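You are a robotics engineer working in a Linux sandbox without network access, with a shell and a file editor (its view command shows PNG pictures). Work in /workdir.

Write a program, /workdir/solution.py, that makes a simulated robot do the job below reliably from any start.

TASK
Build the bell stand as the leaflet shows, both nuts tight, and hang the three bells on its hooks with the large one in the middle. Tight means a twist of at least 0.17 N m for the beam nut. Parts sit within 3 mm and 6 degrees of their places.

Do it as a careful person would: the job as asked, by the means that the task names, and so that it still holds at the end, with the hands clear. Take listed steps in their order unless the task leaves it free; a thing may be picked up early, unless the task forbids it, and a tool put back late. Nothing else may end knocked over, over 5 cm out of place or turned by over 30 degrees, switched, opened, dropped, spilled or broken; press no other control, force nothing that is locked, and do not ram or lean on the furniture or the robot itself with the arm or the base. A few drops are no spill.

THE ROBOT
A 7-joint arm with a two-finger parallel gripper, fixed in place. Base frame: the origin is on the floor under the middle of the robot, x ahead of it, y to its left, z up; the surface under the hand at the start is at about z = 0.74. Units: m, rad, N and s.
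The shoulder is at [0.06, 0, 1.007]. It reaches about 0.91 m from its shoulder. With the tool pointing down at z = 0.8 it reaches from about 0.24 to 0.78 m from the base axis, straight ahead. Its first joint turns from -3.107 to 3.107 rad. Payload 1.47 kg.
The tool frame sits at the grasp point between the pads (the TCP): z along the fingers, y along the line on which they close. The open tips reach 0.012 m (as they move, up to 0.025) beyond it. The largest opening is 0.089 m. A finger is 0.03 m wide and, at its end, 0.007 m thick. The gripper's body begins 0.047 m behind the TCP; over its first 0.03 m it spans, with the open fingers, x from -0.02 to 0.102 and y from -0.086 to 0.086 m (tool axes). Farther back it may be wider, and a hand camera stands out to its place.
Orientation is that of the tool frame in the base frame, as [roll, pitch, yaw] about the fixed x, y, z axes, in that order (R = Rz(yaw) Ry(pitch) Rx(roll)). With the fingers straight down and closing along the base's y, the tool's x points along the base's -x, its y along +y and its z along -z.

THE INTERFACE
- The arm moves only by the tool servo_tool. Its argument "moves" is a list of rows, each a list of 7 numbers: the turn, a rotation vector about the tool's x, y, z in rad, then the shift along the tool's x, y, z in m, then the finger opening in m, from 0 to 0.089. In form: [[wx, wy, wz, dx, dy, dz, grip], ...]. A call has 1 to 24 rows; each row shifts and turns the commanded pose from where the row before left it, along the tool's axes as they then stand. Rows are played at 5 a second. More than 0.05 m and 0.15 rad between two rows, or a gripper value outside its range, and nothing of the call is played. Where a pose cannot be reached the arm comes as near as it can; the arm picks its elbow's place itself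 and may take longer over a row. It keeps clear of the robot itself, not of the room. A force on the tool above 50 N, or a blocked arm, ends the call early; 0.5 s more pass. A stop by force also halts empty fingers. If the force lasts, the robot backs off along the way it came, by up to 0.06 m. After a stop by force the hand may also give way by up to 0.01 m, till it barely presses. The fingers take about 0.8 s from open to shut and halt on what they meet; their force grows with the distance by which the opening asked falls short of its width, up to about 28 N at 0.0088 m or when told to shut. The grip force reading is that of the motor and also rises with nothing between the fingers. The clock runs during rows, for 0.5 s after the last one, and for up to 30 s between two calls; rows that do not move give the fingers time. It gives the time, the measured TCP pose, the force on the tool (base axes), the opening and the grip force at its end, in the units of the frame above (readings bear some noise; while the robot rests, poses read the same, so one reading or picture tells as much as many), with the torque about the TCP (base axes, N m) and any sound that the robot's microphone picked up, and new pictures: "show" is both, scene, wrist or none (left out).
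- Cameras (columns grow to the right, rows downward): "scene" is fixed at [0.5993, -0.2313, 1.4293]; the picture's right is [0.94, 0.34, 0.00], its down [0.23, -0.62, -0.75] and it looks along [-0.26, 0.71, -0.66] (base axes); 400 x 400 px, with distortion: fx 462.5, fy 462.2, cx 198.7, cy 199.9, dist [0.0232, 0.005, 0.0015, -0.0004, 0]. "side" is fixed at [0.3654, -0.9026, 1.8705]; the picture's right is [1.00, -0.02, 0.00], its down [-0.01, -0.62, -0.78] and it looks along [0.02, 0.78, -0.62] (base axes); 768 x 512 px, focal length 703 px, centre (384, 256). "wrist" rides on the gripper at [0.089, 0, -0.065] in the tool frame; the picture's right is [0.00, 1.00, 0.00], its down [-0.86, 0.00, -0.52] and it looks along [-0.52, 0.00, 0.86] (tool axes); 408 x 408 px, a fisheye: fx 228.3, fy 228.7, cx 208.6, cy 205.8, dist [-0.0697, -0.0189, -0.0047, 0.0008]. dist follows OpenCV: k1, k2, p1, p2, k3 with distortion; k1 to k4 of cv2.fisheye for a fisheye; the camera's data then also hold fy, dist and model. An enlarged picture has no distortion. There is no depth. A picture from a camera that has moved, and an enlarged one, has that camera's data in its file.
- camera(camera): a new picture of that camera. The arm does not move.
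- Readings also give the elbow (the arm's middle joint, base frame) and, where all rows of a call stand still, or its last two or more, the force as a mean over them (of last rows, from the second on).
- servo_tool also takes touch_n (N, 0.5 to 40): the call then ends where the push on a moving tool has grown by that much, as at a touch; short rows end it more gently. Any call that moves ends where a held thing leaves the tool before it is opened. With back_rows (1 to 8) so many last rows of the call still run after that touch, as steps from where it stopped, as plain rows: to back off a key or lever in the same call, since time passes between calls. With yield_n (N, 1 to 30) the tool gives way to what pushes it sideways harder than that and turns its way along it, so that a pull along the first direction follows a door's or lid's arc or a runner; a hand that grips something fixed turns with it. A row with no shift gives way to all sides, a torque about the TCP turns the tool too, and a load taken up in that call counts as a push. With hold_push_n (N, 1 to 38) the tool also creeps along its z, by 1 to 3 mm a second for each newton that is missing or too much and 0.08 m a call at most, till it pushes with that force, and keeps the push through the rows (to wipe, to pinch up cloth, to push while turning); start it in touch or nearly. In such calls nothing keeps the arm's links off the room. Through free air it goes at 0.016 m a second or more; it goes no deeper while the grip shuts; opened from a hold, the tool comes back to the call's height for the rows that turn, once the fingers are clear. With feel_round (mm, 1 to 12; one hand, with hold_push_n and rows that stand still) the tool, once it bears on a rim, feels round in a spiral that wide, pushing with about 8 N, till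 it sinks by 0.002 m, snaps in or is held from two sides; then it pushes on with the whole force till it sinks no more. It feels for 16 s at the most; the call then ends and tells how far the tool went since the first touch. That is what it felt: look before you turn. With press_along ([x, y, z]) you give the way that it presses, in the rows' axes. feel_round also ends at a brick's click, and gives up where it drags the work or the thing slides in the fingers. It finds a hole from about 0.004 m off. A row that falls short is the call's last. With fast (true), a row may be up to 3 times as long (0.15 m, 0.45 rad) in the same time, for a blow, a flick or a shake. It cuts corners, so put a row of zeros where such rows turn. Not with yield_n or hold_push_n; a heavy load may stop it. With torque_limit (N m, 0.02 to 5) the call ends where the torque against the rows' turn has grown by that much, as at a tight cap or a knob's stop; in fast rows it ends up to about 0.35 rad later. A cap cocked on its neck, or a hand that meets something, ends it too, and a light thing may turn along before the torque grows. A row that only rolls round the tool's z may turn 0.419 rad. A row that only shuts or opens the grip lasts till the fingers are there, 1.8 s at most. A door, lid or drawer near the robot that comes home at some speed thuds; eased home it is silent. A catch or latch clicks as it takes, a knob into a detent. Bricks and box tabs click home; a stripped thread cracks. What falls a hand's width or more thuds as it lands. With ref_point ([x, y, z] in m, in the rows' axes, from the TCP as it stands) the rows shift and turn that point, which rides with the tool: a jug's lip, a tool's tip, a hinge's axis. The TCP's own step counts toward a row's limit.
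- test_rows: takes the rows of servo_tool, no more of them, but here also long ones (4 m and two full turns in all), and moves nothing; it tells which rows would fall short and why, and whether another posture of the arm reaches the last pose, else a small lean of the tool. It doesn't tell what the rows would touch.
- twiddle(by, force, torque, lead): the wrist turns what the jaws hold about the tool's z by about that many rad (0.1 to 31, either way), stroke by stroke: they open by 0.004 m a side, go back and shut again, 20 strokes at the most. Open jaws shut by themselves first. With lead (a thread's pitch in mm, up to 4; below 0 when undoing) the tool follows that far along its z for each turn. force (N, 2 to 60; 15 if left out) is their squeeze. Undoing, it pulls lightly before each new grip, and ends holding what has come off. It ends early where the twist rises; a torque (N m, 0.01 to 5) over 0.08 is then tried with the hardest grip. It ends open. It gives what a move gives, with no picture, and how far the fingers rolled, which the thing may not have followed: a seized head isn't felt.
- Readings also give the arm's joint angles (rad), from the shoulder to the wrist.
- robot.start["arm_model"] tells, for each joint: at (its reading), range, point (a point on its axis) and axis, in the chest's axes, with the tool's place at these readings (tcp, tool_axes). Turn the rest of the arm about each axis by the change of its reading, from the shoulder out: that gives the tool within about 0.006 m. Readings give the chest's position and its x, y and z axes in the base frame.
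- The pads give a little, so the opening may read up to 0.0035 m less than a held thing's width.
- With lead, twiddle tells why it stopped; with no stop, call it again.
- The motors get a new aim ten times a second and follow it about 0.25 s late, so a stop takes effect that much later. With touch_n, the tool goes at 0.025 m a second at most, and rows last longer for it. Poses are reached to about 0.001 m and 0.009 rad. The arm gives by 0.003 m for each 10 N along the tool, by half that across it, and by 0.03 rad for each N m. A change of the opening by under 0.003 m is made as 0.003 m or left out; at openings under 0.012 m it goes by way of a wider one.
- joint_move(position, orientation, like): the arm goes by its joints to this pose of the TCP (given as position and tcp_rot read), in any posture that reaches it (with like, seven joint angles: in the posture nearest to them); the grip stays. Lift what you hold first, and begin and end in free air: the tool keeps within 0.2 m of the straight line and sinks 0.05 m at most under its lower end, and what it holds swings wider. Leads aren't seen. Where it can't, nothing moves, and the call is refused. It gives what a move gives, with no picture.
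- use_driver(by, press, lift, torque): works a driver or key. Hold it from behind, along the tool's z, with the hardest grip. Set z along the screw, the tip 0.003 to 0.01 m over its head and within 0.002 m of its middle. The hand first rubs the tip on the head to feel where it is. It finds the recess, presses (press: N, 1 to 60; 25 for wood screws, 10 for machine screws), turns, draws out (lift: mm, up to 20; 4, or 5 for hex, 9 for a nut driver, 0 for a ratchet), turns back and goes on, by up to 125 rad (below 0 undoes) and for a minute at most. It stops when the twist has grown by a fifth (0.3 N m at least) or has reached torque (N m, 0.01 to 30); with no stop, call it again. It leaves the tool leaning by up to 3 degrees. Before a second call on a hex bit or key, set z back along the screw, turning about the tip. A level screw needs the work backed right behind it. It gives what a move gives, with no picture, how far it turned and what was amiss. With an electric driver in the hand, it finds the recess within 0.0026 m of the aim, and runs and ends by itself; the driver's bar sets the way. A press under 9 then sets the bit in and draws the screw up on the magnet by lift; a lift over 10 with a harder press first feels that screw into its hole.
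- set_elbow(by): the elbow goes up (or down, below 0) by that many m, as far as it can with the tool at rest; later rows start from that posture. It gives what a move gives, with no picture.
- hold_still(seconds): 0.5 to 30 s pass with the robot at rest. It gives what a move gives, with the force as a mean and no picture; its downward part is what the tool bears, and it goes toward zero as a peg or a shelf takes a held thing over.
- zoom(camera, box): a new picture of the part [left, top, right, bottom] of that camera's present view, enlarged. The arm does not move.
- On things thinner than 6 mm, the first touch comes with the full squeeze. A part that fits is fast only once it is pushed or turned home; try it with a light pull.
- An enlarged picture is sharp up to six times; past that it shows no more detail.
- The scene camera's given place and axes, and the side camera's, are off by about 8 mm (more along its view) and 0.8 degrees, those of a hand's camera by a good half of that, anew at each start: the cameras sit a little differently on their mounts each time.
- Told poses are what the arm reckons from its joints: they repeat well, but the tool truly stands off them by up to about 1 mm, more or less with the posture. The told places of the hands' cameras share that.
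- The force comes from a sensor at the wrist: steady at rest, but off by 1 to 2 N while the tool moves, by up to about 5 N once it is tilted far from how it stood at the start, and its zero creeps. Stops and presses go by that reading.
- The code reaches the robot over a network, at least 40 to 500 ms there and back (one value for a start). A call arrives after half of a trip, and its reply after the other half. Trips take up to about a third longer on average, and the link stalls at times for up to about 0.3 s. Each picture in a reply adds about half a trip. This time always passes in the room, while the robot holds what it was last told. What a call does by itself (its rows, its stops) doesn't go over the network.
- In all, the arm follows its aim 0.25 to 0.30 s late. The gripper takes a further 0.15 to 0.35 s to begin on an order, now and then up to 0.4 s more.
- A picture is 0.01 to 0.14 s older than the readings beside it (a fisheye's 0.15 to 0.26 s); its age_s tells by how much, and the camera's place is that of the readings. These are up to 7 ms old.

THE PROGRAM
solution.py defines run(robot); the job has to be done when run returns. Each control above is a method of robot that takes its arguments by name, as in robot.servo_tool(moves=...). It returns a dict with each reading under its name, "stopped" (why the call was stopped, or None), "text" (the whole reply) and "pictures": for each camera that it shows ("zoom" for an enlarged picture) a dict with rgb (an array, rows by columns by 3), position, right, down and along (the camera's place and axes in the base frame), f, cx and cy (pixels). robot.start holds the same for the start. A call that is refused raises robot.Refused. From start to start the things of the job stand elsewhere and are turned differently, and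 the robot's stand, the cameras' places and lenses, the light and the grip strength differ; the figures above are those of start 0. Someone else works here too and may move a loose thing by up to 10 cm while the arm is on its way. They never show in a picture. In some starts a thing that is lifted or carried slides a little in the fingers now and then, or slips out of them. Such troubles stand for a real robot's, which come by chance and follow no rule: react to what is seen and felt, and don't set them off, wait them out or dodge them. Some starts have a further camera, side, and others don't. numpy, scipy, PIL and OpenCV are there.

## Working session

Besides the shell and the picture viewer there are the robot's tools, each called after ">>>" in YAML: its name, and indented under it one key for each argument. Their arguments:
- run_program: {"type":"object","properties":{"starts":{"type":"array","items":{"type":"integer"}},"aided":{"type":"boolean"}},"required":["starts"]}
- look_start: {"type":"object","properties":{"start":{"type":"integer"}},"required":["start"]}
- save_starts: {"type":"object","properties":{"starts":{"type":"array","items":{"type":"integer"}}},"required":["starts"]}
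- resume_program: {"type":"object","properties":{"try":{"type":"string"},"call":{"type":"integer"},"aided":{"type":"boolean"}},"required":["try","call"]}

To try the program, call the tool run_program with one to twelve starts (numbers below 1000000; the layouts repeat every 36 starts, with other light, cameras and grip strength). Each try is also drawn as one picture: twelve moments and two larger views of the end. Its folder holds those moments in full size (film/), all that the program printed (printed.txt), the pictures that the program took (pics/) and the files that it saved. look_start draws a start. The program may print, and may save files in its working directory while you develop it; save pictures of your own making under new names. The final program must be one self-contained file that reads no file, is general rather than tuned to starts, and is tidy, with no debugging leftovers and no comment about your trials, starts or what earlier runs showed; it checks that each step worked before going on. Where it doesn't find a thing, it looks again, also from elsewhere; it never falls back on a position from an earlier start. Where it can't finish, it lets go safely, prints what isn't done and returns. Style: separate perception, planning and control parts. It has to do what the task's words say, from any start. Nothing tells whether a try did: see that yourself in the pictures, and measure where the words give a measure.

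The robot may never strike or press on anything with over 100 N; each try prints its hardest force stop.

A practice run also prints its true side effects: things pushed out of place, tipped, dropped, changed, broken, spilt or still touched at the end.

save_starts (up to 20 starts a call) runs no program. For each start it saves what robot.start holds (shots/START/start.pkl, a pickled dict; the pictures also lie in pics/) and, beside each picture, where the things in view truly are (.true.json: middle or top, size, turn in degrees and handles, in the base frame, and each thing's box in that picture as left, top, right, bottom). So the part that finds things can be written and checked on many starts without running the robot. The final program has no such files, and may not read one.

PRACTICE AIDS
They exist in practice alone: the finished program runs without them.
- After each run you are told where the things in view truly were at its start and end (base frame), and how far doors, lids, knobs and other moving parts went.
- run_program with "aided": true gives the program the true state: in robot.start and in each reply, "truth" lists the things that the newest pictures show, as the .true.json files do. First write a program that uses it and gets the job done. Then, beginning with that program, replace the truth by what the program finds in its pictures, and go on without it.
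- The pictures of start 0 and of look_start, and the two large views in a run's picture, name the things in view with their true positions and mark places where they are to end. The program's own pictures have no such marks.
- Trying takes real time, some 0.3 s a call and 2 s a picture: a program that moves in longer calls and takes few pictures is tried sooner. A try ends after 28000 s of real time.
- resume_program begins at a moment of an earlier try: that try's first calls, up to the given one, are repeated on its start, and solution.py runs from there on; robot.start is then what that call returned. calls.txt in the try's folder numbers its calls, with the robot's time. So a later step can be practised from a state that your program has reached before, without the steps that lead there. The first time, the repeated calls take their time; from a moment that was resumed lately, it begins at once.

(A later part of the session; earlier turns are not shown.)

```bash
cd /workdir && cat src/40_planning.py
```

```text
# ======================================================================================
# Planning
# ======================================================================================

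Grasp = namedtuple("Grasp", "grip width opening cost drag")  # grip: the part in the tool frame
Move = namedtuple("Move", "grasp goal seat cost")  # with no seat, the goal is on the table

BACK_OFF = shift(-0.07 * Z)  # from a grasp to where the hand comes in from and leaves to
LIFT = shift(0.035 * Z)
TRAVEL_ROOM = 15 * MM
CAMERA = np.array([0.089, 0, -0.065])
NUT_OPENING = 39 * MM
NUT_GRIP = shift((fingertip(25 * MM) + 2.5 * MM) * Z) @ spin(np.pi * Y)  # upright, on the tool's axis


class Arm:
    """The arm's kinematics. Postures are planned with the elbow up, well within the limits."""

    LOW = np.array([-2.4, -0.85, -0.1, 0.6, -2.4, -1.2, -2.85])
    HIGH = np.array([1.9, 1.7, 0.1, 3.08, 2.4, 2.5, 2.85])
    EASY_LOW = np.array([-2.0, -0.3, -0.1, 0.95, -1.6, -0.8, -2.1])
    EASY_HIGH = np.array([1.7, 1.4, 0.1, 2.6, 1.6, 2.1, 2.1])

    def __init__(self, start):
        model = start["arm_model"]
        chest = frame(np.array(start["chest axes"]).T, start["chest position"])
        self.rest, self.points = np.array(model["at"]), apply(chest, model["point"])
        self.axes = np.array([unit(chest[:3, :3] @ axis) for axis in model["axis"]])
        axes = Rotation.from_matrix(np.array(model["tool_axes"]).T).as_matrix()
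        self.tool = chest @ frame(axes, model["tcp"])
        self.shoulder = self.points[0]
        self.home = self.solve([hand_pose(self.shoulder + (0.42, 0, 0.12), 0)])[0][0]

    def forward(self, joints):
        """For each row of joint angles the tool's pose, and the joints' points and axes."""
        moved = np.tile(np.eye(4), (len(joints), 1, 1))
        step, points, axes = moved.copy(), [], []
        for point, axis, angles in zip(self.points, self.axes, (joints - self.rest).T):
            points.append(moved[:, :3, :3] @ point + moved[:, :3, 3])
            axes.append(moved[:, :3, :3] @ axis)
            step[:, :3, :3] = Rotation.from_rotvec(np.outer(angles, axis)).as_matrix()
            step[:, :3, 3] = point - step[:, :3, :3] @ point
            moved = moved @ step
        return moved @ self.tool, np.stack(points, 1), np.stack(axes, 1)

    def solve(self, tools):
        """For each tool pose a posture and its strain, which is infinite where there is none."""
        tools = np.asarray(tools).reshape(-1, 4, 4)
        wrists = tools[:, :3, 3] - 0.22 * tools[:, :3, 2] - self.shoulder
        joints = np.tile([0, 0.1, 0, 1.7, 0, 1.1, 0], (len(tools), 1))
        joints[:, 0] = np.arctan2(wrists[:, 1], wrists[:, 0])
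        joints[:, 6] = wrap(joints[:, 0] - np.arctan2(tools[:, 1, 0] + tools[:, 0, 1],
                                                      tools[:, 0, 0] - tools[:, 1, 1]))
        strain = np.full(len(tools), np.inf)
        active = np.flatnonzero(np.linalg.norm(wrists, axis=1) < 0.76)
        for _ in range(22):
            if not len(active):
                break
            now, points, axes = self.forward(joints[active])
            turn = Rotation.from_matrix(tools[active, :3, :3] @ now[:, :3, :3].swapaxes(1, 2))
            miss = np.hstack([tools[active, :3, 3] - now[:, :3, 3], 0.3 * turn.as_rotvec()])
            slopes = np.dstack([np.cross(axes, now[:, None, :3, 3] - points), 0.3 * axes])
            slopes[:, 2] = 0
            normal = slopes.swapaxes(1, 2) @ slopes + 1e-4 * np.eye(6)
            step = (slopes @ np.linalg.solve(normal, miss[..., None]))[..., 0]
            joints[active] += step / np.maximum(np.abs(step).max(1, keepdims=True) / 0.4, 1)
            done = np.linalg.norm(miss, axis=1) < 0.2 * MM
            if done.any():
                strain[active[done]] = 1e-3 / np.linalg.eigvalsh(normal[done])[:, 0]
            active = active[~done]
        joints[:, 6] = wrap(joints[:, 6])
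        within = ((joints > self.LOW) & (joints < self.HIGH)).all(1) & (strain < 3)
        strain += 3 * np.maximum(self.EASY_LOW - joints, joints - self.EASY_HIGH).clip(0).sum(1)
        return joints, np.where(within, strain, np.inf)

    def links(self, joints):
        """Centres and radii of spheres round the forearm and the wrist."""
        tools, points, _ = self.forward(joints)
        elbow, wrist, flange = points[:, 3], points[:, 5], points[:, 6]
        centres = [elbow + share * (wrist - elbow) for share in (0.2, 0.4, 0.6, 0.8, 1)]
        centres += [flange + depth * tools[:, :3, 2] for depth in (-0.09, -0.05, -0.01)]
        return np.stack(centres, 1), np.array([0.08, 0.075, 0.07, 0.075, 0.08, 0.058, 0.052, 0.046])


def in_steps(postures):
    """The postures after the first, with more between them where a joint has far to go."""
    longest = np.array([1.2, 1, 1, 1, 1.6, 1.6, 2.4])
    return [posture for a, b in zip(postures, postures[1:])
            for posture in np.linspace(a, b, int((np.abs(b - a) / longest).max()) + 2)[1:]]


def box_gap(points, boxes):
    """The least distance between points and boxes, up to 5 cm."""
    points = points[((points > boxes.min((0, 1)) - 0.05) & (points < boxes.max((0, 1)) + 0.05)).all(1)]
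    outside = np.maximum(boxes[:, 0] - points[:, None], points[:, None] - boxes[:, 1]).clip(0)
    return np.sqrt((outside ** 2).sum(2).min(initial=0.05 ** 2))


def table_room(tools, opening, table):
    """For each tool pose, the room to spare between the hand and the table."""
    heights = tools[:, 2, :3] @ hand_points(opening)[:128].T + tools[:, 2, 3:] - table
    return np.minimum(heights[:, :16].min(1) - 1 * MM, heights[:, 96:].min(1) - 5 * MM)


class Room:
    """How much room the robot and its load have, beyond the least gap that each thing needs."""

    def __init__(self, scene, arm, without=None):
        self.arm, self.table, self.leaflet = arm, scene.table, leaflet_solid(scene.leaflet)
        self.wall = inverse(scene.wall)[0]
        self.stand, self.loose = (
            cKDTree(np.vstack([part.points for part in group if part is not without] + [-Z]))
            for group in (scene.stand(), scene.loose()))
        self.ground = scene.ground

    def free_map(self):
        cells = np.stack(np.meshgrid(*[np.arange(-220, 221)] * 2, indexing="ij"), -1)
        points = np.dstack([cells * 5 * MM, np.full(cells.shape[:2], self.table)])
        free = (self.ground.distance(points) < 0.02) & (self.leaflet.distance(points) > 0.02)
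        taken = np.round(np.vstack([self.stand.data, self.loose.data])[:, :2] / (5 * MM))
        free[tuple(taken.astype(int).clip(-220, 220).T + 220)] = False
        return cv2.distanceTransform(free.astype(np.uint8), cv2.DIST_L2, 5) * 5 * MM

    def free_round(self, points):
        """How far the bare table reaches round each point."""
        cells = np.round(points[..., :2] / (5 * MM)).astype(int).clip(-220, 220) + 220
        return self.free_map[cells[..., 0], cells[..., 1]]

    def fixtures(self, points, radii=0.0):
        to_wall = -(points @ self.wall[:3] + self.wall[3])
        return (np.minimum(self.leaflet.distance(points), to_wall) - radii).min() - 8 * MM

    def for_load(self, points, seating=False):
        trees = [self.loose] if seating else [self.loose, self.stand]
        gap = min(tree.query(points, distance_upper_bound=0.05)[0].min() for tree in trees)
        return min(gap - 4 * MM, self.fixtures(points))

    def along(self, tools, joints, opening, load=None, seating=False, least=0.0):
        """The least room at some tool poses. The load is points in the tool frame."""
        room = table_room(tools, opening, self.table).min()
        if room < least:
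            return room
        room, boxes = 0.03, hand_boxes(opening)
        spheres, radii = self.arm.links(joints)
        for tool, centres in zip(tools, spheres):
            room = min(room, self.fixtures(apply(tool, hand_points(opening))),
                       self.fixtures(centres, radii), (centres[:, 2] - radii).min() - self.table)
            for tree, gap in ((self.stand, 2 * MM), (self.loose, 4 * MM)):
                room = min(room, box_gap(apply(inverse(tool), tree.data), boxes) - gap,
                           (tree.query(centres, distance_upper_bound=0.12)[0] - radii).min() - gap)
            if load is not None:
                room = min(room, self.for_load(apply(tool, load), seating))
            if room < least:
                break
        return room

    def through(self, stops, opening, load=None, seating=False):
        """The least room on straight ways through some tool poses; below 0 if out of reach."""
        tools = np.array(list(straight_way(stops, 15 * MM, 0.12)))
        joints, strain = self.arm.solve(tools)
        if not np.isfinite(strain).all() or np.abs(np.diff(joints, axis=0)).max(initial=0) > 0.5:
            return -1.0
        return self.along(tools, joints, opening, load, seating)


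def pad_on(point, bearing, lean, width, depth, aside=0.0):
    """The tool with a point between its pads, so deep behind their tips and aside along x."""
    return hand_pose(point, bearing, lean) @ shift([-aside, 0, depth - fingertip(width)])


def standing_grasps(part):
    """(tool, width, cost, drag) for a part that stands on its foot."""
    kind, yaw = part.kind, azimuth(part.pose[:3, 0])
    all_round, both_ways = np.arange(0, 360, 15) * DEG, (yaw, yaw + np.pi)
    if kind == "pillar":
        head = apply(part.pose, 0.101 * Z)
        for bearing, lean in itertools.product(all_round, np.array([0, 15, 30, 45]) * DEG):
            yield pad_on(head, bearing, lean, 19 * MM, 25 * MM), 19 * MM, 2 * lean, False
    elif kind == "nut":
        for bearing in all_round:
            yield hand_pose(part.pose[:3, 3], bearing) @ shift(-NUT_GRIP[:3, 3]), 25 * MM, 0, False
        for bearing, lean in itertools.product(all_round, np.array([25, 45]) * DEG):
            yield rest_tips(hand_pose(part.pose[:3, 3], bearing, lean), 25 * MM, part), 25 * MM, 2, False
    elif kind in BELLS:
        ring, depth = apply(part.pose, RING_HEIGHT[kind] * Z), (14 if kind == BELLS[0] else 10) * MM
        for bearing, lean in itertools.product(both_ways, np.array([-20, -10, 10, 20, 35]) * DEG):
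            tool = pad_on(ring, bearing + np.pi / 2, lean, 26 * MM, depth, 2 * MM * np.sign(lean))
            yield tool, 26 * MM, 2 * abs(lean), False
    elif kind == "beam":
        for bearing, lean in itertools.product(both_ways, np.array([0, 15, 30, 45, 55]) * DEG):
            tool = rest_tips(hand_pose(part.pose[:3, 3], bearing, lean), 4 * MM, part, 12 * MM)
            yield tool, 4 * MM, 3 * lean, False
            for x in (-85 * MM, 85 * MM):
                tool = hand_pose(apply(part.pose, x * X), bearing, lean)
                yield rest_tips(tool, 18 * MM, part), 18 * MM, 1 + lean, True
            for x in (-HOOK_SPACING, 0, HOOK_SPACING):
                tool = hand_pose(apply(part.pose, [x, -35 * MM, 0]), bearing + np.pi / 2, lean)
                yield rest_tips(tool, 5 * MM, part), 5 * MM, 2 + lean + 10 * abs(x), True


def rest_tips(tool, width, part, height=1.5 * MM):
    """Shift a tool so that its pads are over where its TCP was, their tips just above a part's foot."""
    tips = np.array([(x, 0, fingertip(width)) for x in (-15 * MM, 15 * MM)]) @ tool[:3, :3].T
    low = tips[tips[:, 2].argmin()]
    anchor = tips.mean(0) + min(1, 2.5 * np.hypot(*tool[:2, 2])) * (low - tips.mean(0))
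    return shift([-anchor[0], -anchor[1], part.bottom + height - tool[2, 3] - low[2]]) @ tool


WAISTS = {"pillar": (45, 21), "nut": (11, 25), "small bell": (18, 29), "large bell": (22, 38)}


def lying_grasps(part):
    """(tool, width, cost, drag) for a part on its side: across its waist, or end to end."""
    height, width = np.array(WAISTS[part.kind]) * MM
    axis = part.pose[:3, 2]
    toward_foot = azimuth(-axis)
    for way, lean in itertools.product((0, np.pi), np.array([-30, -15, 0, 15, 30, 45, 60]) * DEG):
        tool = rest_tips(hand_pose(apply(part.pose, height * Z), toward_foot + way, lean), width, part)
        tips = apply(inverse(part.pose) @ tool, [(x * MM, 0, fingertip(width)) for x in (-15, 15)])
        if tool[:3, 2] @ axis < -0.1:
            tool = shift(max(2 * MM - tips[:, 2].min(), 0) * unit(axis * (1, 1, 0))) @ tool
        yield tool, width, abs(lean), False
    if part.kind == "nut":
        for way, skew, lean in itertools.product((-90, 90), (0, -20, 20), (0, 20, 35, 50)):
            tool = hand_pose(part.centre, toward_foot + (way + skew) * DEG, lean * DEG)
            yield rest_tips(tool, 34 * MM, part), 34 * MM, 2 + (lean + 4 * abs(skew)) * DEG, True


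class Planner:
    """Finds the moves that bring a part to its seat, and ways for the arm between them."""

    def __init__(self, scene, arm):
        self.scene, self.arm = scene, arm
        self.attempt, self.shunned = None, []  # tool poses: the one being tried, and those that failed

    def shun_attempt(self):
        if self.attempt is not None:
            self.shunned.append(self.attempt)
        self.attempt = None

    def solve(self, tools):
        """Postures and costs for tool poses; those that have failed before cost more."""
        postures, strains = self.arm.solve(tools)
        for shunned in self.shunned:
            strains += 1.5 * np.array([near(shunned, tool, 0.02, 25 * DEG) for tool in tools])
        return postures, strains

    def next_move(self, parts, seats, joints):
        """The part to take next and the first move of its shortest route to one of the seats."""
        for count in (1, 2, 3):
            found = []
            for part in parts:
                room = Room(self.scene, self.arm, part)
                grasps = self.grasps(part, joints)
                fitting = [seat for seat in seats if seat.kind == part.kind]
                move = self.route(part, grasps, fitting, count, room)
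                if move:
                    found.append((part, move))
            if found:
                return min(found, key=lambda entry: entry[1].cost)
        raise Trouble(f"no way was found to move the {parts[0].kind}")

    def onward(self, grasp, seats, direct):
        """The best move for the held part as it lies in the hand; if not direct, to the table."""
        part, room = self.scene.held, Room(self.scene, self.arm)
        for count, ahead in [(1, seats)] * direct + [(2, seats), (3, seats), (2, []), (3, [])]:
            move = self.route(part, [grasp], ahead, count, room)
            if move:
                return move
        raise Trouble(f"no place was found for the {part.kind}")

    def grasps(self, part, joints=None):
        """The grasps on a part that are in reach, the easiest first."""
        options = list((standing_grasps if part.upright else lying_grasps)(part))
        postures, strains = self.solve([option[0] for option in options])
        if joints is not None:
            strains += 0.4 * np.abs(postures - joints).max(1)
        grasps = [Grasp(inverse(tool) @ part.pose, width, round(width + 14 * MM, 3), cost + strain, drag)
                  for (tool, width, cost, drag), strain in zip(options, strains) if strain < np.inf]
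        return sorted(grasps, key=lambda grasp: grasp.cost)

    def route(self, part, grasps, seats, count, room, wanted=4):
        """The first move of a route of so many moves to one of the seats, or None."""
        moves, looks_ahead = [], 60 if wanted > 1 else 6
        for grasp in grasps:
            if len(moves) == wanted or looks_ahead <= 0 or any(move.cost < grasp.cost for move in moves):
                break
            if count == 1:
                options = self.seat_moves(part, grasp, seats, room)
                if not options:
                    continue
            elif (rest := self.rest_for(part, grasp, count == 2)) is None:
                continue
            spare = 0.03 if part is self.scene.held else self.pick_room(part, grasp, room)
            if spare < 0:
                continue
            for move in (options if count == 1 else self.table_moves(part, grasp, rest, room))[:30]:
                least = min(spare, self.place_room(part, move, room))
                if least < 0:
                    continue
                cost = move.cost + 1.5 * max(1 - least / (12 * MM), 0)
                if count > 1 and seats:
                    there, looks_ahead = Part(part.kind, self.at_rest(move.goal)), looks_ahead - 1
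                    later = self.route(there, self.grasps(there), seats, count - 1, room, 1)
                    if later is None and looks_ahead > 0:
                        continue
                    if later is None:
                        break
                    cost += later.cost
                moves.append(move._replace(cost=cost))
                break
        return min(moves, key=lambda move: move.cost, default=None)

    def at_rest(self, pose):
        """Where a part settles that is let go on the table."""
        if pose[2, 2] < np.cos(20 * DEG):
            return pose
        return frame(tipped(pose, 0)[:3, :3], [*pose[:2, 3], self.scene.table])

    def ranked(self, grasp, goals, seats, costs):
        """Moves to those goals that are in reach, the cheapest first."""
        costs = grasp.cost + np.array(costs) + self.solve(np.array(goals) @ inverse(grasp.grip))[1]
        return [Move(grasp, goals[k], seats[k], costs[k]) for k in np.argsort(costs) if costs[k] < np.inf]

    def seat_moves(self, part, grasp, seats, room):
        """Moves to the seats, in each way that the part fits them."""
        coaxial = grasp.grip[2, 2] < -np.cos(4 * DEG) and np.linalg.norm(grasp.grip[:2, 3]) < 3 * MM
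        if grasp.drag or (part.kind == "nut" and not coaxial):
            return []
        turns = np.arange(0, 360, 15 if part.kind in ("pillar", "nut") else 180) * DEG
        options = [(self.scene.seat_pose(seat) @ spin(turn * Z), seat) for seat in seats for turn in turns]
        goals, seats = zip(*options)
        costs = [self.hook_cost(goal, room) if part.kind == "beam" else 0.0 for goal in goals]
        return self.ranked(grasp, goals, seats, costs)

    def hook_cost(self, beam, room):
        """How hard it will be to get at the hooks of a beam that is put on this way round."""
        stops = [hand_pose(apply(beam, ring + x * X), azimuth(beam[:3, 1]) + way, lean)
                 for x in (-HOOK_SPACING, HOOK_SPACING) for way, lean in ((0, 0.2), (np.pi, -0.2))
                 for ring in RING_PATH[[0, -1]]]
        strains = self.arm.solve(stops)[1]
        cramped = [room.fixtures(apply(stop, hand_points(0.04))) < 0.02 for stop in stops]
        worst = (strains + 3 * np.array(cramped)).reshape(2, 2, 2).max(2).min(1).max()
        return 2 * min(worst, 10) + 0.5 * (beam[:3, 1] @ self.scene.leaflet[:3, 0] < 0)

    def rest_for(self, part, grasp, stand_up):
        """The pose over the origin in which a grasp can set a part down, or None."""
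        if part.upright or (stand_up and part.kind == "pillar"):
            tips = [0]
        elif stand_up:
            tips = [0, 12 * DEG]
        else:
            lying = part.shape.rests[-1] if part is self.scene.held else part.pose
            tips = [np.arccos(lying[2, 2])]
        for tip in [] if grasp.drag and stand_up and not part.upright else tips:
            rest = Part(part.kind, tipped(part.pose, tip))
            pose = shift([*-rest.centre[:2], self.scene.table - rest.bottom]) @ rest.pose
            if table_room((pose @ inverse(grasp.grip))[None], grasp.opening, self.scene.table)[0] > 0:
                return pose
        return None

    def table_moves(self, part, grasp, rest, room):
        """Moves that set a part down on the bare table: for each turn, to a few spots."""
        steps = np.arange(-14, 15) * 0.025
        spots = part.centre * (1, 1, 0) + np.array(list(itertools.product(steps, steps, [0])))
        spots = spots[room.free_round(spots) > 0.02]
        reach = np.linalg.norm((spots - self.arm.shoulder)[:, :2], axis=1)
        spot_costs = (np.linalg.norm((spots - part.centre)[:, :2], axis=1) * (8 if grasp.drag else 3)
                      + 15 * np.maximum(np.abs(reach - 0.53) - 0.11, 0))
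        tilt_cost = 1.0 if np.cos(20 * DEG) < rest[2, 2] < np.cos(2 * DEG) else 0.0
        goals, costs = [], []
        for turn in (np.arange(-60, 61, 15) if grasp.drag else np.arange(-180, 180, 30)) * DEG:
            turned = spin(turn * Z) @ rest
            free = room.free_round(spots[:, None] + apply(turned, part.shape.points[::12])).min(1)
            total = np.where(free > 0.014, spot_costs + 2.5 * np.maximum(1 - free / 0.07, 0), np.inf)
            for _ in range(4):
                if total.min(initial=np.inf) < np.inf:
                    best = total.argmin()
                    goals.append(shift(spots[best]) @ turned)
                    costs.append(total[best] + tilt_cost + 0.15 * abs(turn))
                    total += 1.5 * (np.linalg.norm(spots - spots[best], axis=1) < 0.1)
                    total[best] = np.inf
        return self.ranked(grasp, goals, [None] * len(goals), costs) if goals else []

    def pick_room(self, part, grasp, room):
        """The least room while the hand comes in to a grasp and lifts the part."""
        if box_gap(apply(grasp.grip, part.shape.points), hand_boxes(grasp.opening)) < 1 * MM:
            return -1.0
        tool = part.pose @ inverse(grasp.grip)
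        return room.through([tool @ BACK_OFF, tool] + ([] if grasp.drag else [LIFT @ tool]), grasp.opening)

    def way_to_goal(self, part, move):
        """The tool's poses on the last stretch of a move."""
        tool = move.goal @ inverse(move.grasp.grip)
        if move.grasp.drag:
            return [part.pose @ inverse(move.grasp.grip), tool]
        return [shift(offset) @ tool for offset in self.scene.way_in(move.seat)] if move.seat else [
            LIFT @ tool, tool]

    def place_room(self, part, move, room):
        """The least room while the part goes to its goal and the hand leaves it."""
        grasp, stops = move.grasp, self.way_to_goal(part, move)
        load = apply(grasp.grip, part.shape.points[::3])
        least = room.through(stops, round(grasp.width, 3), load, move.seat is not None)
        if least >= 0:
            least = min(least, room.through([stops[-1], stops[-1] @ BACK_OFF], grasp.opening))
        return least

    def nut_grasp(self, nut, joints):
        """The tool's pose round a nut that is on its rod."""
        room = Room(self.scene, self.arm, nut)
        for grasp in self.grasps(nut, joints):
            if grasp.grip[2, 2] < -np.cos(2 * DEG) and self.pick_room(nut, grasp, room) > -2 * MM:
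                return nut.pose @ inverse(grasp.grip)
        raise Trouble(f"the {nut.seat.name} is out of reach")

    def viewpoints(self, point, distance, joints):
        """Poses high over the table from which the camera looks at a point, the nearest first."""
        scene, room = self.scene, Room(self.scene, self.arm)
        sight = spin(-22 * DEG * Y)[:3, 2]
        tools = np.array([hand_pose(point, bearing * DEG, lean * DEG) @ shift(-distance * sight - CAMERA)
                          for bearing in range(0, 360, 30) for lean in (-12, 5, 22, 40)])
        postures, strains = self.arm.solve(tools)
        costs = strains + np.abs(postures - joints).max(1)
        high = table_room(tools, OPEN, scene.table) > 0.17
        return [tools[k] for k in np.argsort(costs) if costs[k] < np.inf and high[k]
                and room.along(tools[[k]], postures[[k]], OPEN, self.load()) >= TRAVEL_ROOM
                and not room.leaflet.hides(apply(tools[k], CAMERA), point[None])[0]]

    def load(self):
        scene = self.scene
        return apply(scene.grip, scene.held.shape.points[::3]) if scene.held else None

    def escapes(self, joints):
        """Chains of postures that lead from one up and away from the table."""
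        tool = self.arm.forward(joints[None])[0][0]
        inward, raised = unit((self.arm.shoulder - tool[:3, 3]) * (1, 1, 0)), []
        for rise in (0.06, 0.12, 0.18):
            postures, strains = self.arm.solve([shift(rise * (Z + slope * inward)) @ tool
                                                for slope in (0, 0.4, 0.8, -0.4)])
            raised += list(postures[strains < np.inf][:1])
        home = np.array([joints[0], *self.arm.home[1:6], np.clip(joints[6], -2.4, 2.4)])
        chains = [[]] + [[posture] for posture in raised] + [[(joints + home) / 2], [home]]
        return chains + [[posture, home] for posture in raised[-1:]]

    def path(self, joints, tool, opening):
        """The postures through which joint moves take the tool clear to a pose."""
        postures, strains = self.arm.solve([tool])
        if strains[0] == np.inf:
            raise Trouble("a pose is out of reach")
        room, load, goal = Room(self.scene, self.arm), self.load(), postures[0]

        def room_at(postures, least=-1.0):
            tools = self.arm.forward(postures)[0]
            sinks = tools[:, 2, 3].min() < tools[[0, -1], 2, 3].min() - 0.03
            return -1.0 if sinks else room.along(tools, postures, opening, load, least=least)

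        @functools.lru_cache(None)
        def room_between(a, b):
            count = int(np.abs(np.subtract(a, b)) @ (30, 35, 15, 25, 12, 12, 6)) + 2
            return room_at(np.linspace(a, b, count), min(most, 0))

        most = min(TRAVEL_ROOM, room_at(joints[None]) - 2 * MM, room_at(goal[None]) - 2 * MM)
        options = sorted(([joints, *out, *back[::-1], goal]
                          for out, back in itertools.product(self.escapes(joints), self.escapes(goal))),
                         key=lambda stops: np.abs(np.diff(stops, axis=0)).sum() + len(stops))
        for need, stops in itertools.product(np.minimum([most, 8 * MM, 3 * MM], most), options):
            if all(room_between(tuple(a), tuple(b)) >= need for a, b in zip(stops, stops[1:])):
                return in_steps(stops)
        raise Trouble("no clear path was found")
```

```bash
cd /workdir && cat src/50_control.py src/60_job.py
```

```text
# ======================================================================================
# Control
# ======================================================================================

class Hand:
    """Moves the tool and the fingers, and keeps their latest readings."""

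    def __init__(self, robot):
        self.robot, self.reading = robot, robot.start
        self.aim, self.opening = self.pose, OPEN  # what the arm and the fingers were last told
        self.settled = True

    @property
    def pose(self):
        return frame(Rotation.from_euler("xyz", self.reading["tcp_rot"]).as_matrix(),
                     self.reading["position"])

    @property
    def joints(self):
        return np.array(self.reading["joint angles"])

    @property
    def width(self):
        return self.reading["gripper_width"]

    @property
    def empty(self):
        return self.opening > 0 or self.width < 1.5 * MM

    def call(self, control, **arguments):
        """Run one of the robot's controls. Returns whether it went to its end."""
        try:
            self.reading = getattr(self.robot, control)(**arguments)
        except self.robot.Refused as refusal:
            raise Trouble(f"{control} was refused: {refusal}") from None
        self.settled = control == "hold_still"
        if self.reading["stopped"]:
            self.aim = self.pose
        return not self.reading["stopped"]

    def settle(self):
        if not self.settled:
            self.call("hold_still", seconds=0.5)

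    def line(self, stops, pace=0.02, **guard):
        """Go straight from stop to stop, by pace a row. Returns whether nothing ended that early."""
        poses = list(straight_way([self.aim, *stops], pace, min(6 * pace, 0.14)))
        steps = [inverse(a) @ b for a, b in zip(poses, poses[1:])]
        rows = [[*Rotation.from_matrix(step[:3, :3]).as_rotvec().tolist(), *step[:3, 3].tolist(),
                 self.opening] for step in steps]
        for first in range(0, len(rows), 24):
            self.aim = poses[min(first + 24, len(rows))]
            if not self.call("servo_tool", moves=rows[first:first + 24], **guard):
                return False
        return True

    def go(self, stops, pace=0.02):
        """Go straight from stop to stop through free air."""
        if not self.line(stops, pace):
            raise Trouble(f"the arm stopped: {self.reading['stopped']}")

    def feel(self, stops, force=4.0):
        """Go slowly through some stops. Returns whether that was done with no touch."""
        return self.line(stops, 5 * MM, touch_n=force)

    def feel_round(self, reach=5 * MM):
        """Press what is held down lightly, and circle till its hole has found the rod."""
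        self.call("servo_tool", moves=[[0, 0, 0, 0, 0, 0, self.opening]] * 3, hold_push_n=8.0,
                  feel_round=reach / MM, press_along=(-self.pose[2, :3]).tolist())
        self.aim = self.pose

    def trim(self, tool, points):
        """Take out what the arm misses a pose by sideways, as it shows at some points of the tool."""
        for _ in range(2):
            self.settle()
            misses = apply(tool, points) - apply(self.pose, points)
            if np.linalg.norm(misses[:, :2], axis=1).max() < 0.6 * MM:
                break
            self.go([blend(self.aim, tool @ inverse(self.pose) @ self.aim, 0.7)])

    def swing(self, tool, joints):
        """Go by the joints to a pose, in the given posture."""
        orientation = Rotation.from_matrix(tool[:3, :3]).as_euler("xyz")
        if not self.call("joint_move", position=tool[:3, 3].tolist(),
                         orientation=orientation.tolist(), like=joints.tolist()):
            raise Trouble(f"the arm stopped: {self.reading['stopped']}")
        self.aim = tool

    def fingers(self, opening):
        if opening != self.opening:
            self.opening = float(opening)
            self.call("servo_tool", moves=[[0, 0, 0, 0, 0, 0, self.opening]] * 3)

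    def screw(self, angle, torque, pitch=0.0):
        """Turn what is between the fingers, stroke by stroke, up to an angle or a torque.

        Returns whether the torque was reached.
        """
        lead = {"lead": pitch / MM} if pitch else {}
        while angle > 0.2:
            free = self.call("twiddle", by=float(min(angle, 30)), torque=torque, **lead)
            self.aim, self.opening = self.pose, self.width
            if not free and ("twist" in self.reading["stopped"] or "too hard" in self.reading["stopped"]):
                return True
            if not free:
                raise Trouble(f"the turning stopped: {self.reading['stopped']}")
            angle -= max(self.reading["fingers rolled"], 1.0)
        return False
# ======================================================================================
# The job
# ======================================================================================

MOST_STEPS, MOST_SETBACKS = 120, 30
SNUG, TIGHT, FULL_TWIST = 0.08, 0.18, 0.35  # N m


class Job:
    """Goes through the leaflet's steps, and checks each before it begins the next."""

    def __init__(self, robot):
        self.scene, self.hand, self.arm = Scene(), Hand(robot), Arm(robot.start)
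        self.eyes, self.planner = Eyes(robot, self.hand, self.scene), Planner(self.scene, self.arm)
        self.move = None  # what is being done with the part in the hand
        self.tries = 0  # how often it has been offered to its seat
        self.way_out = []  # poses that lead from a tight place back to free air
        self.last_seen = None  # where a missing part was

    # ---- getting about

    def travel(self, tool, opening=None):
        """Go to a pose in free air on a clear path; an empty hand arrives so far open."""
        hand = self.hand
        if opening is not None and opening < hand.opening:
            hand.fingers(opening)
        widest = round(max(hand.width, opening or 0), 3)
        self.follow(self.planner.path(hand.joints, tool, widest), tool)
        if opening is not None:
            hand.fingers(opening)

    def follow(self, postures, tool):
        for pose, joints in zip([*self.arm.forward(np.array(postures))[0][:-1], tool], postures):
            self.hand.swing(pose, joints)

    def lookouts(self, bearings):
        """Go from pose to pose high over the table, for a wide view on each bearing."""
        for bearing in np.array(bearings) * DEG:
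            tool = hand_pose(self.arm.shoulder + 0.47 * heading(bearing) + 0.075 * Z, bearing, 28 * DEG)
            if self.scene.leaflet is None:
                self.follow(in_steps([self.hand.joints, self.arm.solve([tool])[0][0]]), tool)
            else:
                self.travel(tool, OPEN)
            yield

    def looks_at(self, point, count, distance=0.3):
        """Go to poses from which the camera sees a point, each from another side."""
        options, chosen = self.planner.viewpoints(point, distance, self.hand.joints), []
        while options and len(chosen) < count:
            chosen.append(max(options, key=lambda tool: min(
                (np.linalg.norm(turn_between(tool, other) * (2, 2, 1)) for other in chosen), default=0)))
            self.travel(chosen[-1], OPEN)
            yield

    # ---- finding the things

    def survey(self):
        """Find the leaflet and the base, calibrate the camera on the base, and find the parts."""
        hand, eyes, scene = self.hand, self.eyes, self.scene
        if scene.leaflet is None:
            hand.go([shift(max(scene.table + 0.35 - hand.pose[2, 3], 0) * Z) @ hand.pose], 0.04)
        views = []
        for bearings in ([85, 55, 25, -5], [-30, 10, 40, 70, 100]):
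            views += [eyes.view() for _ in self.lookouts(bearings)]
            if eyes.size_up(views):
                break
        else:
            raise Trouble("the leaflet or the base was not found")
        base = scene.first("base")
        closer = [eyes.view(base.points[::10], 0.02) for _ in self.looks_at(base.centre - 0.03 * Z, 6, 0.33)]
        if not eyes.calibrate(closer):
            raise Trouble("the camera could not be calibrated")
        scene.leaflet = find_leaflet(views, scene.table)
        scene.wall = find_wall(views, scene.leaflet)
        self.search()
        scene.mark_ground()

    def search(self):
        """Look round where a part was last seen, then over the whole table, till none is missing."""
        scene = self.scene
        looks = [self.lookouts([-5, 25, 55, 85, 100, 70, 40, 10, -30]),
                 self.looks_at(scene.first("base").pose[:3, 3], 4)]
        if self.last_seen is not None:
            looks.insert(0, self.looks_at(np.array([*self.last_seen[:2], scene.table]), 3))
        for _ in itertools.chain(*looks):
            self.eyes.scan()
            if not scene.missing():
                break
        self.last_seen = None

    def lose(self, part):
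        """Strike a part off the list of those whose places are known."""
        self.last_seen = part.centre
        self.scene.parts.remove(part)

    def find_again(self, part, search):
        """Measure where a part rests now, or look round for it."""
        if not self.eyes.locate(part, search):
            self.lose(part)
            self.eyes.scan()

    # ---- taking a part

    def fetch(self, seats):
        """Take up the next part for one of the seats, or slide it nearer."""
        part, self.move = self.come_to(seats)
        self.pick(part, self.move.grasp)
        if self.move.grasp.drag:
            self.slide(part)

    def come_to(self, seats):
        """Bring the hand before the part to take next, and measure that part from there."""
        scene, kinds = self.scene, {seat.kind for seat in seats}
        for _ in range(5):
            if scene.missing():
                self.search()
            parts = [part for part in scene.loose() if part.kind in kinds]
            if not parts:
                raise Trouble(f"no {seats[0].kind} was found")
            part, move = self.planner.next_move(parts, seats, self.hand.joints)
            before, known = part.pose, len(scene.parts)
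            self.planner.attempt = before @ inverse(move.grasp.grip)
            self.travel(self.planner.attempt @ BACK_OFF, move.grasp.opening)
            self.eyes.scan()
            if part in scene.parts:
                self.find_again(part, 6 * MM)
            if (part in scene.parts and len(scene.parts) >= known
                    and near(before, part.pose, 12 * MM, 15 * DEG)
                    and self.planner.pick_room(part, move.grasp, Room(scene, self.arm, part)) > -1 * MM):
                return part, move
        raise Trouble(f"the hand did not get to a {seats[0].kind}")

    def reach_in(self, tool):
        """Bring the open fingers gently round something."""
        self.way_out = [tool @ BACK_OFF]
        self.hand.go([tool @ blend(np.eye(4), BACK_OFF, 0.65)])
        if not self.hand.feel([tool]):
            raise Trouble("the fingers met something on their way in")

    def pick(self, part, grasp):
        hand, scene = self.hand, self.scene
        self.reach_in(part.pose @ inverse(grasp.grip))
        hand.fingers(0.0)
        if hand.empty or not -6 * MM < hand.width - grasp.width < 3 * MM:
            raise Trouble(f"the fingers missed the {part.kind}")
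        scene.held, scene.grip, self.tries = part, grasp.grip, 0
        self.way_out = [LIFT @ hand.aim]

    def let_go(self, opening):
        """Open the fingers and back the hand off."""
        hand, scene = self.hand, self.scene
        if scene.held:
            scene.held.pose, scene.held = hand.pose @ scene.grip, None
        hand.fingers(opening)
        self.way_out = [hand.aim @ BACK_OFF]
        self.back_out()

    def back_out(self):
        """Leave a tight place; only a firm hold on the hand stops that."""
        stops, self.way_out = self.way_out, []
        if stops and not self.hand.feel(stops, 12.0):
            self.way_out = stops[-1:]
            raise Trouble("the hand was held back")

    def slide(self, part):
        tool = self.move.goal @ inverse(self.scene.grip)
        self.hand.go([shift(1 * MM * Z) @ pose for pose in (self.hand.aim, tool)] + [tool], 0.01)
        self.let_go(self.move.grasp.opening)
        self.find_again(part, 15 * MM)

    # ---- placing a part

    def deliver(self, seats):
        """Bring the part in the hand to its seat, or to the table for a better grasp."""
        part = self.scene.held
        self.back_out()
        self.carry(part, [seat for seat in seats if seat.kind == part.kind])
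        if self.move.seat is None:
            return self.put_down(part)
        self.tries += 1
        (self.hang if part.kind in BELLS else self.lower_on_rods)(part)
        self.let_go(self.move.grasp.opening)
        part.seat = self.move.seat
        part.pose = shift(THREAD * (part.kind == "nut") * Z) @ self.move.goal
        self.confirm(part)

    def check_grip(self):
        part = self.scene.held
        if self.hand.empty or not self.eyes.check_grip():
            raise Trouble(f"the {part.kind} is not in the hand as it was")
        self.move = self.move._replace(grasp=self.move.grasp._replace(grip=self.scene.grip))

    def carry(self, part, seats):
        """Bring the part before its goal, and measure both from there."""
        scene, eyes, planner = self.scene, self.eyes, self.planner
        base = scene.first("base")
        self.check_grip()
        stale = self.move.goal is None
        for _ in range(4):
            if stale or planner.place_room(part, self.move, Room(scene, self.arm)) < -1 * MM:
                self.move, stale = planner.onward(self.move.grasp, seats, self.tries < 3), False
            before, stops = base.pose, planner.way_to_goal(part, self.move)
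            planner.attempt = stops[-1]
            self.travel(stops[0])
            eyes.scan()
            if self.move.seat:
                if not eyes.check_stand():
                    raise Trouble("the stand is not where it was")
                self.move = self.move._replace(goal=base.pose @ inverse(before) @ self.move.goal)
            self.check_grip()
            if (planner.place_room(part, self.move, Room(scene, self.arm)) > -1 * MM
                    and near(stops[0], planner.way_to_goal(part, self.move)[0], 10 * MM, 8 * DEG)):
                return
        raise Trouble(f"the {part.kind} did not get to its place")

    def put_down(self, part):
        tool = self.move.goal @ inverse(self.scene.grip)
        self.way_out = [LIFT @ tool]
        self.hand.go([shift(0.015 * Z) @ tool])
        self.hand.feel([shift(-0.7 * MM * Z) @ tool], 3.0)
        self.let_go(self.move.grasp.opening)
        part.pose = self.planner.at_rest(part.pose)
        self.find_again(part, 10 * MM)

    def short_of_goal(self):
        """How far the held part is above its goal."""
        self.hand.settle()
        if self.hand.empty:
            raise Trouble(f"the {self.scene.held.kind} has left the hand")
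        return (self.hand.pose @ self.scene.grip)[2, 3] - self.move.goal[2, 3]

    def lower_on_rods(self, part):
        """Lower a pillar or the beam over the rods till it bears, or start a nut on its thread."""
        hand, hover = self.hand, self.planner.way_to_goal(part, self.move)[0]
        holes = [(x, 0, 0) for x in (-ROD_OFFSET, ROD_OFFSET)] if part.kind == "beam" else [(0, 0, 0)]
        entry = shift(-8 * MM * Z) @ hover
        hand.go([hover, entry], 5 * MM)
        hand.trim(entry, apply(self.scene.grip, holes))
        self.way_out = [hover]
        for _ in range(4):
            hand.feel([shift(-(self.short_of_goal() + 4 * MM) * Z) @ hand.aim], 5.0)
            if self.start_thread() if part.kind == "nut" else self.short_of_goal() < 2.5 * MM:
                return
            hand.feel_round()
        raise Trouble(f"the {part.kind} did not go onto its rod")

    def start_thread(self):
        """Turn the nut onto the rod's tip. Returns whether it then stands a light pull."""
        hand = self.hand
        if self.short_of_goal() > THREAD + 1.4 * MM:
            return False
        turn = np.clip(2.6 - hand.joints[6], 0, 1.5)
        start = hand.aim
        hand.go([start @ spin(turn * Z) @ shift(turn / (2 * np.pi) * PITCH * Z)])
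        caught = not hand.line([shift(3 * MM * Z) @ hand.aim], 0.5 * MM, touch_n=3.0)
        if not caught:
            hand.go([shift(3 * MM * Z) @ start])
            hand.feel([shift(-2 * MM * Z) @ start])
        return caught

    def hang(self, part):
        """Pass a bell's ring over its hook and lower it into the hook's dip."""
        hand, stops = self.hand, self.planner.way_to_goal(part, self.move)
        hand.go([stops[0], blend(stops[0], stops[1], 0.5)])
        for k in range(1, len(stops)):
            self.way_out = stops[:k][::-1]
            if not hand.feel([stops[k]], 3.0) and not near(hand.pose, stops[-1], 3.5 * MM, 5 * DEG):
                raise Trouble(f"the {part.kind} met something on its way to the hook")
        self.short_of_goal()

    def tighten(self, nut):
        """Run a started nut down to the beam and twist it as hard as the fingers can."""
        hand, scene = self.hand, self.scene
        tool = self.planner.nut_grasp(nut, hand.joints)
        self.travel(tool @ BACK_OFF, NUT_OPENING)
        self.confirm(nut)
        tool = shift(nut.pose[:3, 3] - (tool @ NUT_GRIP)[:3, 3]) @ tool
        self.travel(tool @ BACK_OFF, NUT_OPENING)
        self.reach_in(tool)
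        gap = nut.pose[2, 3] - scene.seat_pose(nut.seat)[2, 3]
        firm = False
        if hand.screw(2 * np.pi * (gap + 1.2 * MM) / PITCH, SNUG, PITCH):
            for _ in range(3):
                hand.screw(7.0, FULL_TWIST)
                if firm := hand.screw(0.8, TIGHT):
                    break
        nut.pose = shift((hand.pose[2, 3] - tool[2, 3]) * Z) @ nut.pose
        self.let_go(NUT_OPENING)
        self.confirm(nut)
        nut.tight = firm and nut.pose[2, 3] - scene.seat_pose(nut.seat)[2, 3] < 1.5 * MM
        if not nut.tight:
            raise Trouble(f"the {nut.seat.name} is not tight yet")

    # ---- checking

    def confirm(self, part):
        """Make sure that a part is in its seat, by looks from other sides if need be."""
        for _ in itertools.chain([None], self.looks_at(part.centre, 4, 0.22)):
            if self.eyes.check_seat(part):
                return
        self.lose(part)
        raise Trouble(f"the {part.seat.name} is not in its place")

    def inspect(self):
        """Look the finished stand over."""
        beam = self.scene.first("beam")
        for _ in self.looks_at(apply(beam.pose, [0, -0.03, -0.03]), 1):
            self.eyes.check_stand()
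        for seat in itertools.chain(*STEPS[2:]):
            self.confirm(self.scene.in_seat(seat))

    # ---- the whole

    def step(self):
        """Do the next thing that is due. Returns whether the job is done."""
        scene = self.scene
        seats = scene.open_seats()
        if scene.ground is None:
            self.survey()
        elif scene.held:
            self.deliver(seats)
        elif scene.slack_nuts():
            self.tighten(scene.slack_nuts()[0])
        elif seats:
            self.fetch(seats)
        else:
            self.inspect()
            return True
        return False

    def recover(self):
        """After a setback, get the hand back to free air with what it still holds."""
        hand, scene = self.hand, self.scene
        self.planner.shun_attempt()
        hand.settle()
        if scene.held and hand.empty:
            scene.held.pose = hand.pose @ scene.grip
            self.lose(scene.held)
            scene.held = None
            self.way_out = self.way_out or [hand.pose @ BACK_OFF]
        if scene.held:
            self.move = self.move._replace(goal=None)
        elif hand.opening == 0:
            hand.fingers(max(self.move.grasp.opening, hand.width + 8 * MM))
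        self.back_out()

    def withdraw(self):
        """Leave the table, with the hand open and high."""
        self.back_out()
        for _ in self.lookouts([np.clip(self.hand.joints[0] / DEG, -30, 90)]):
            pass

    def run(self):
        setbacks, shaken = 0, False
        for _ in range(MOST_STEPS):
            try:
                if shaken:
                    self.recover()
                shaken = False
                if self.step():
                    break
            except Trouble as trouble:
                print(f"Setback: {trouble}.")
                setbacks, shaken = setbacks + 1, True
                if setbacks > MOST_SETBACKS:
                    break
        self.withdraw()
        left = self.scene.undone()
        print("Not done: " + ", ".join(left) + "." if left else "The stand is built and the bells hang.")


def run(robot):
    Job(robot).run()
```

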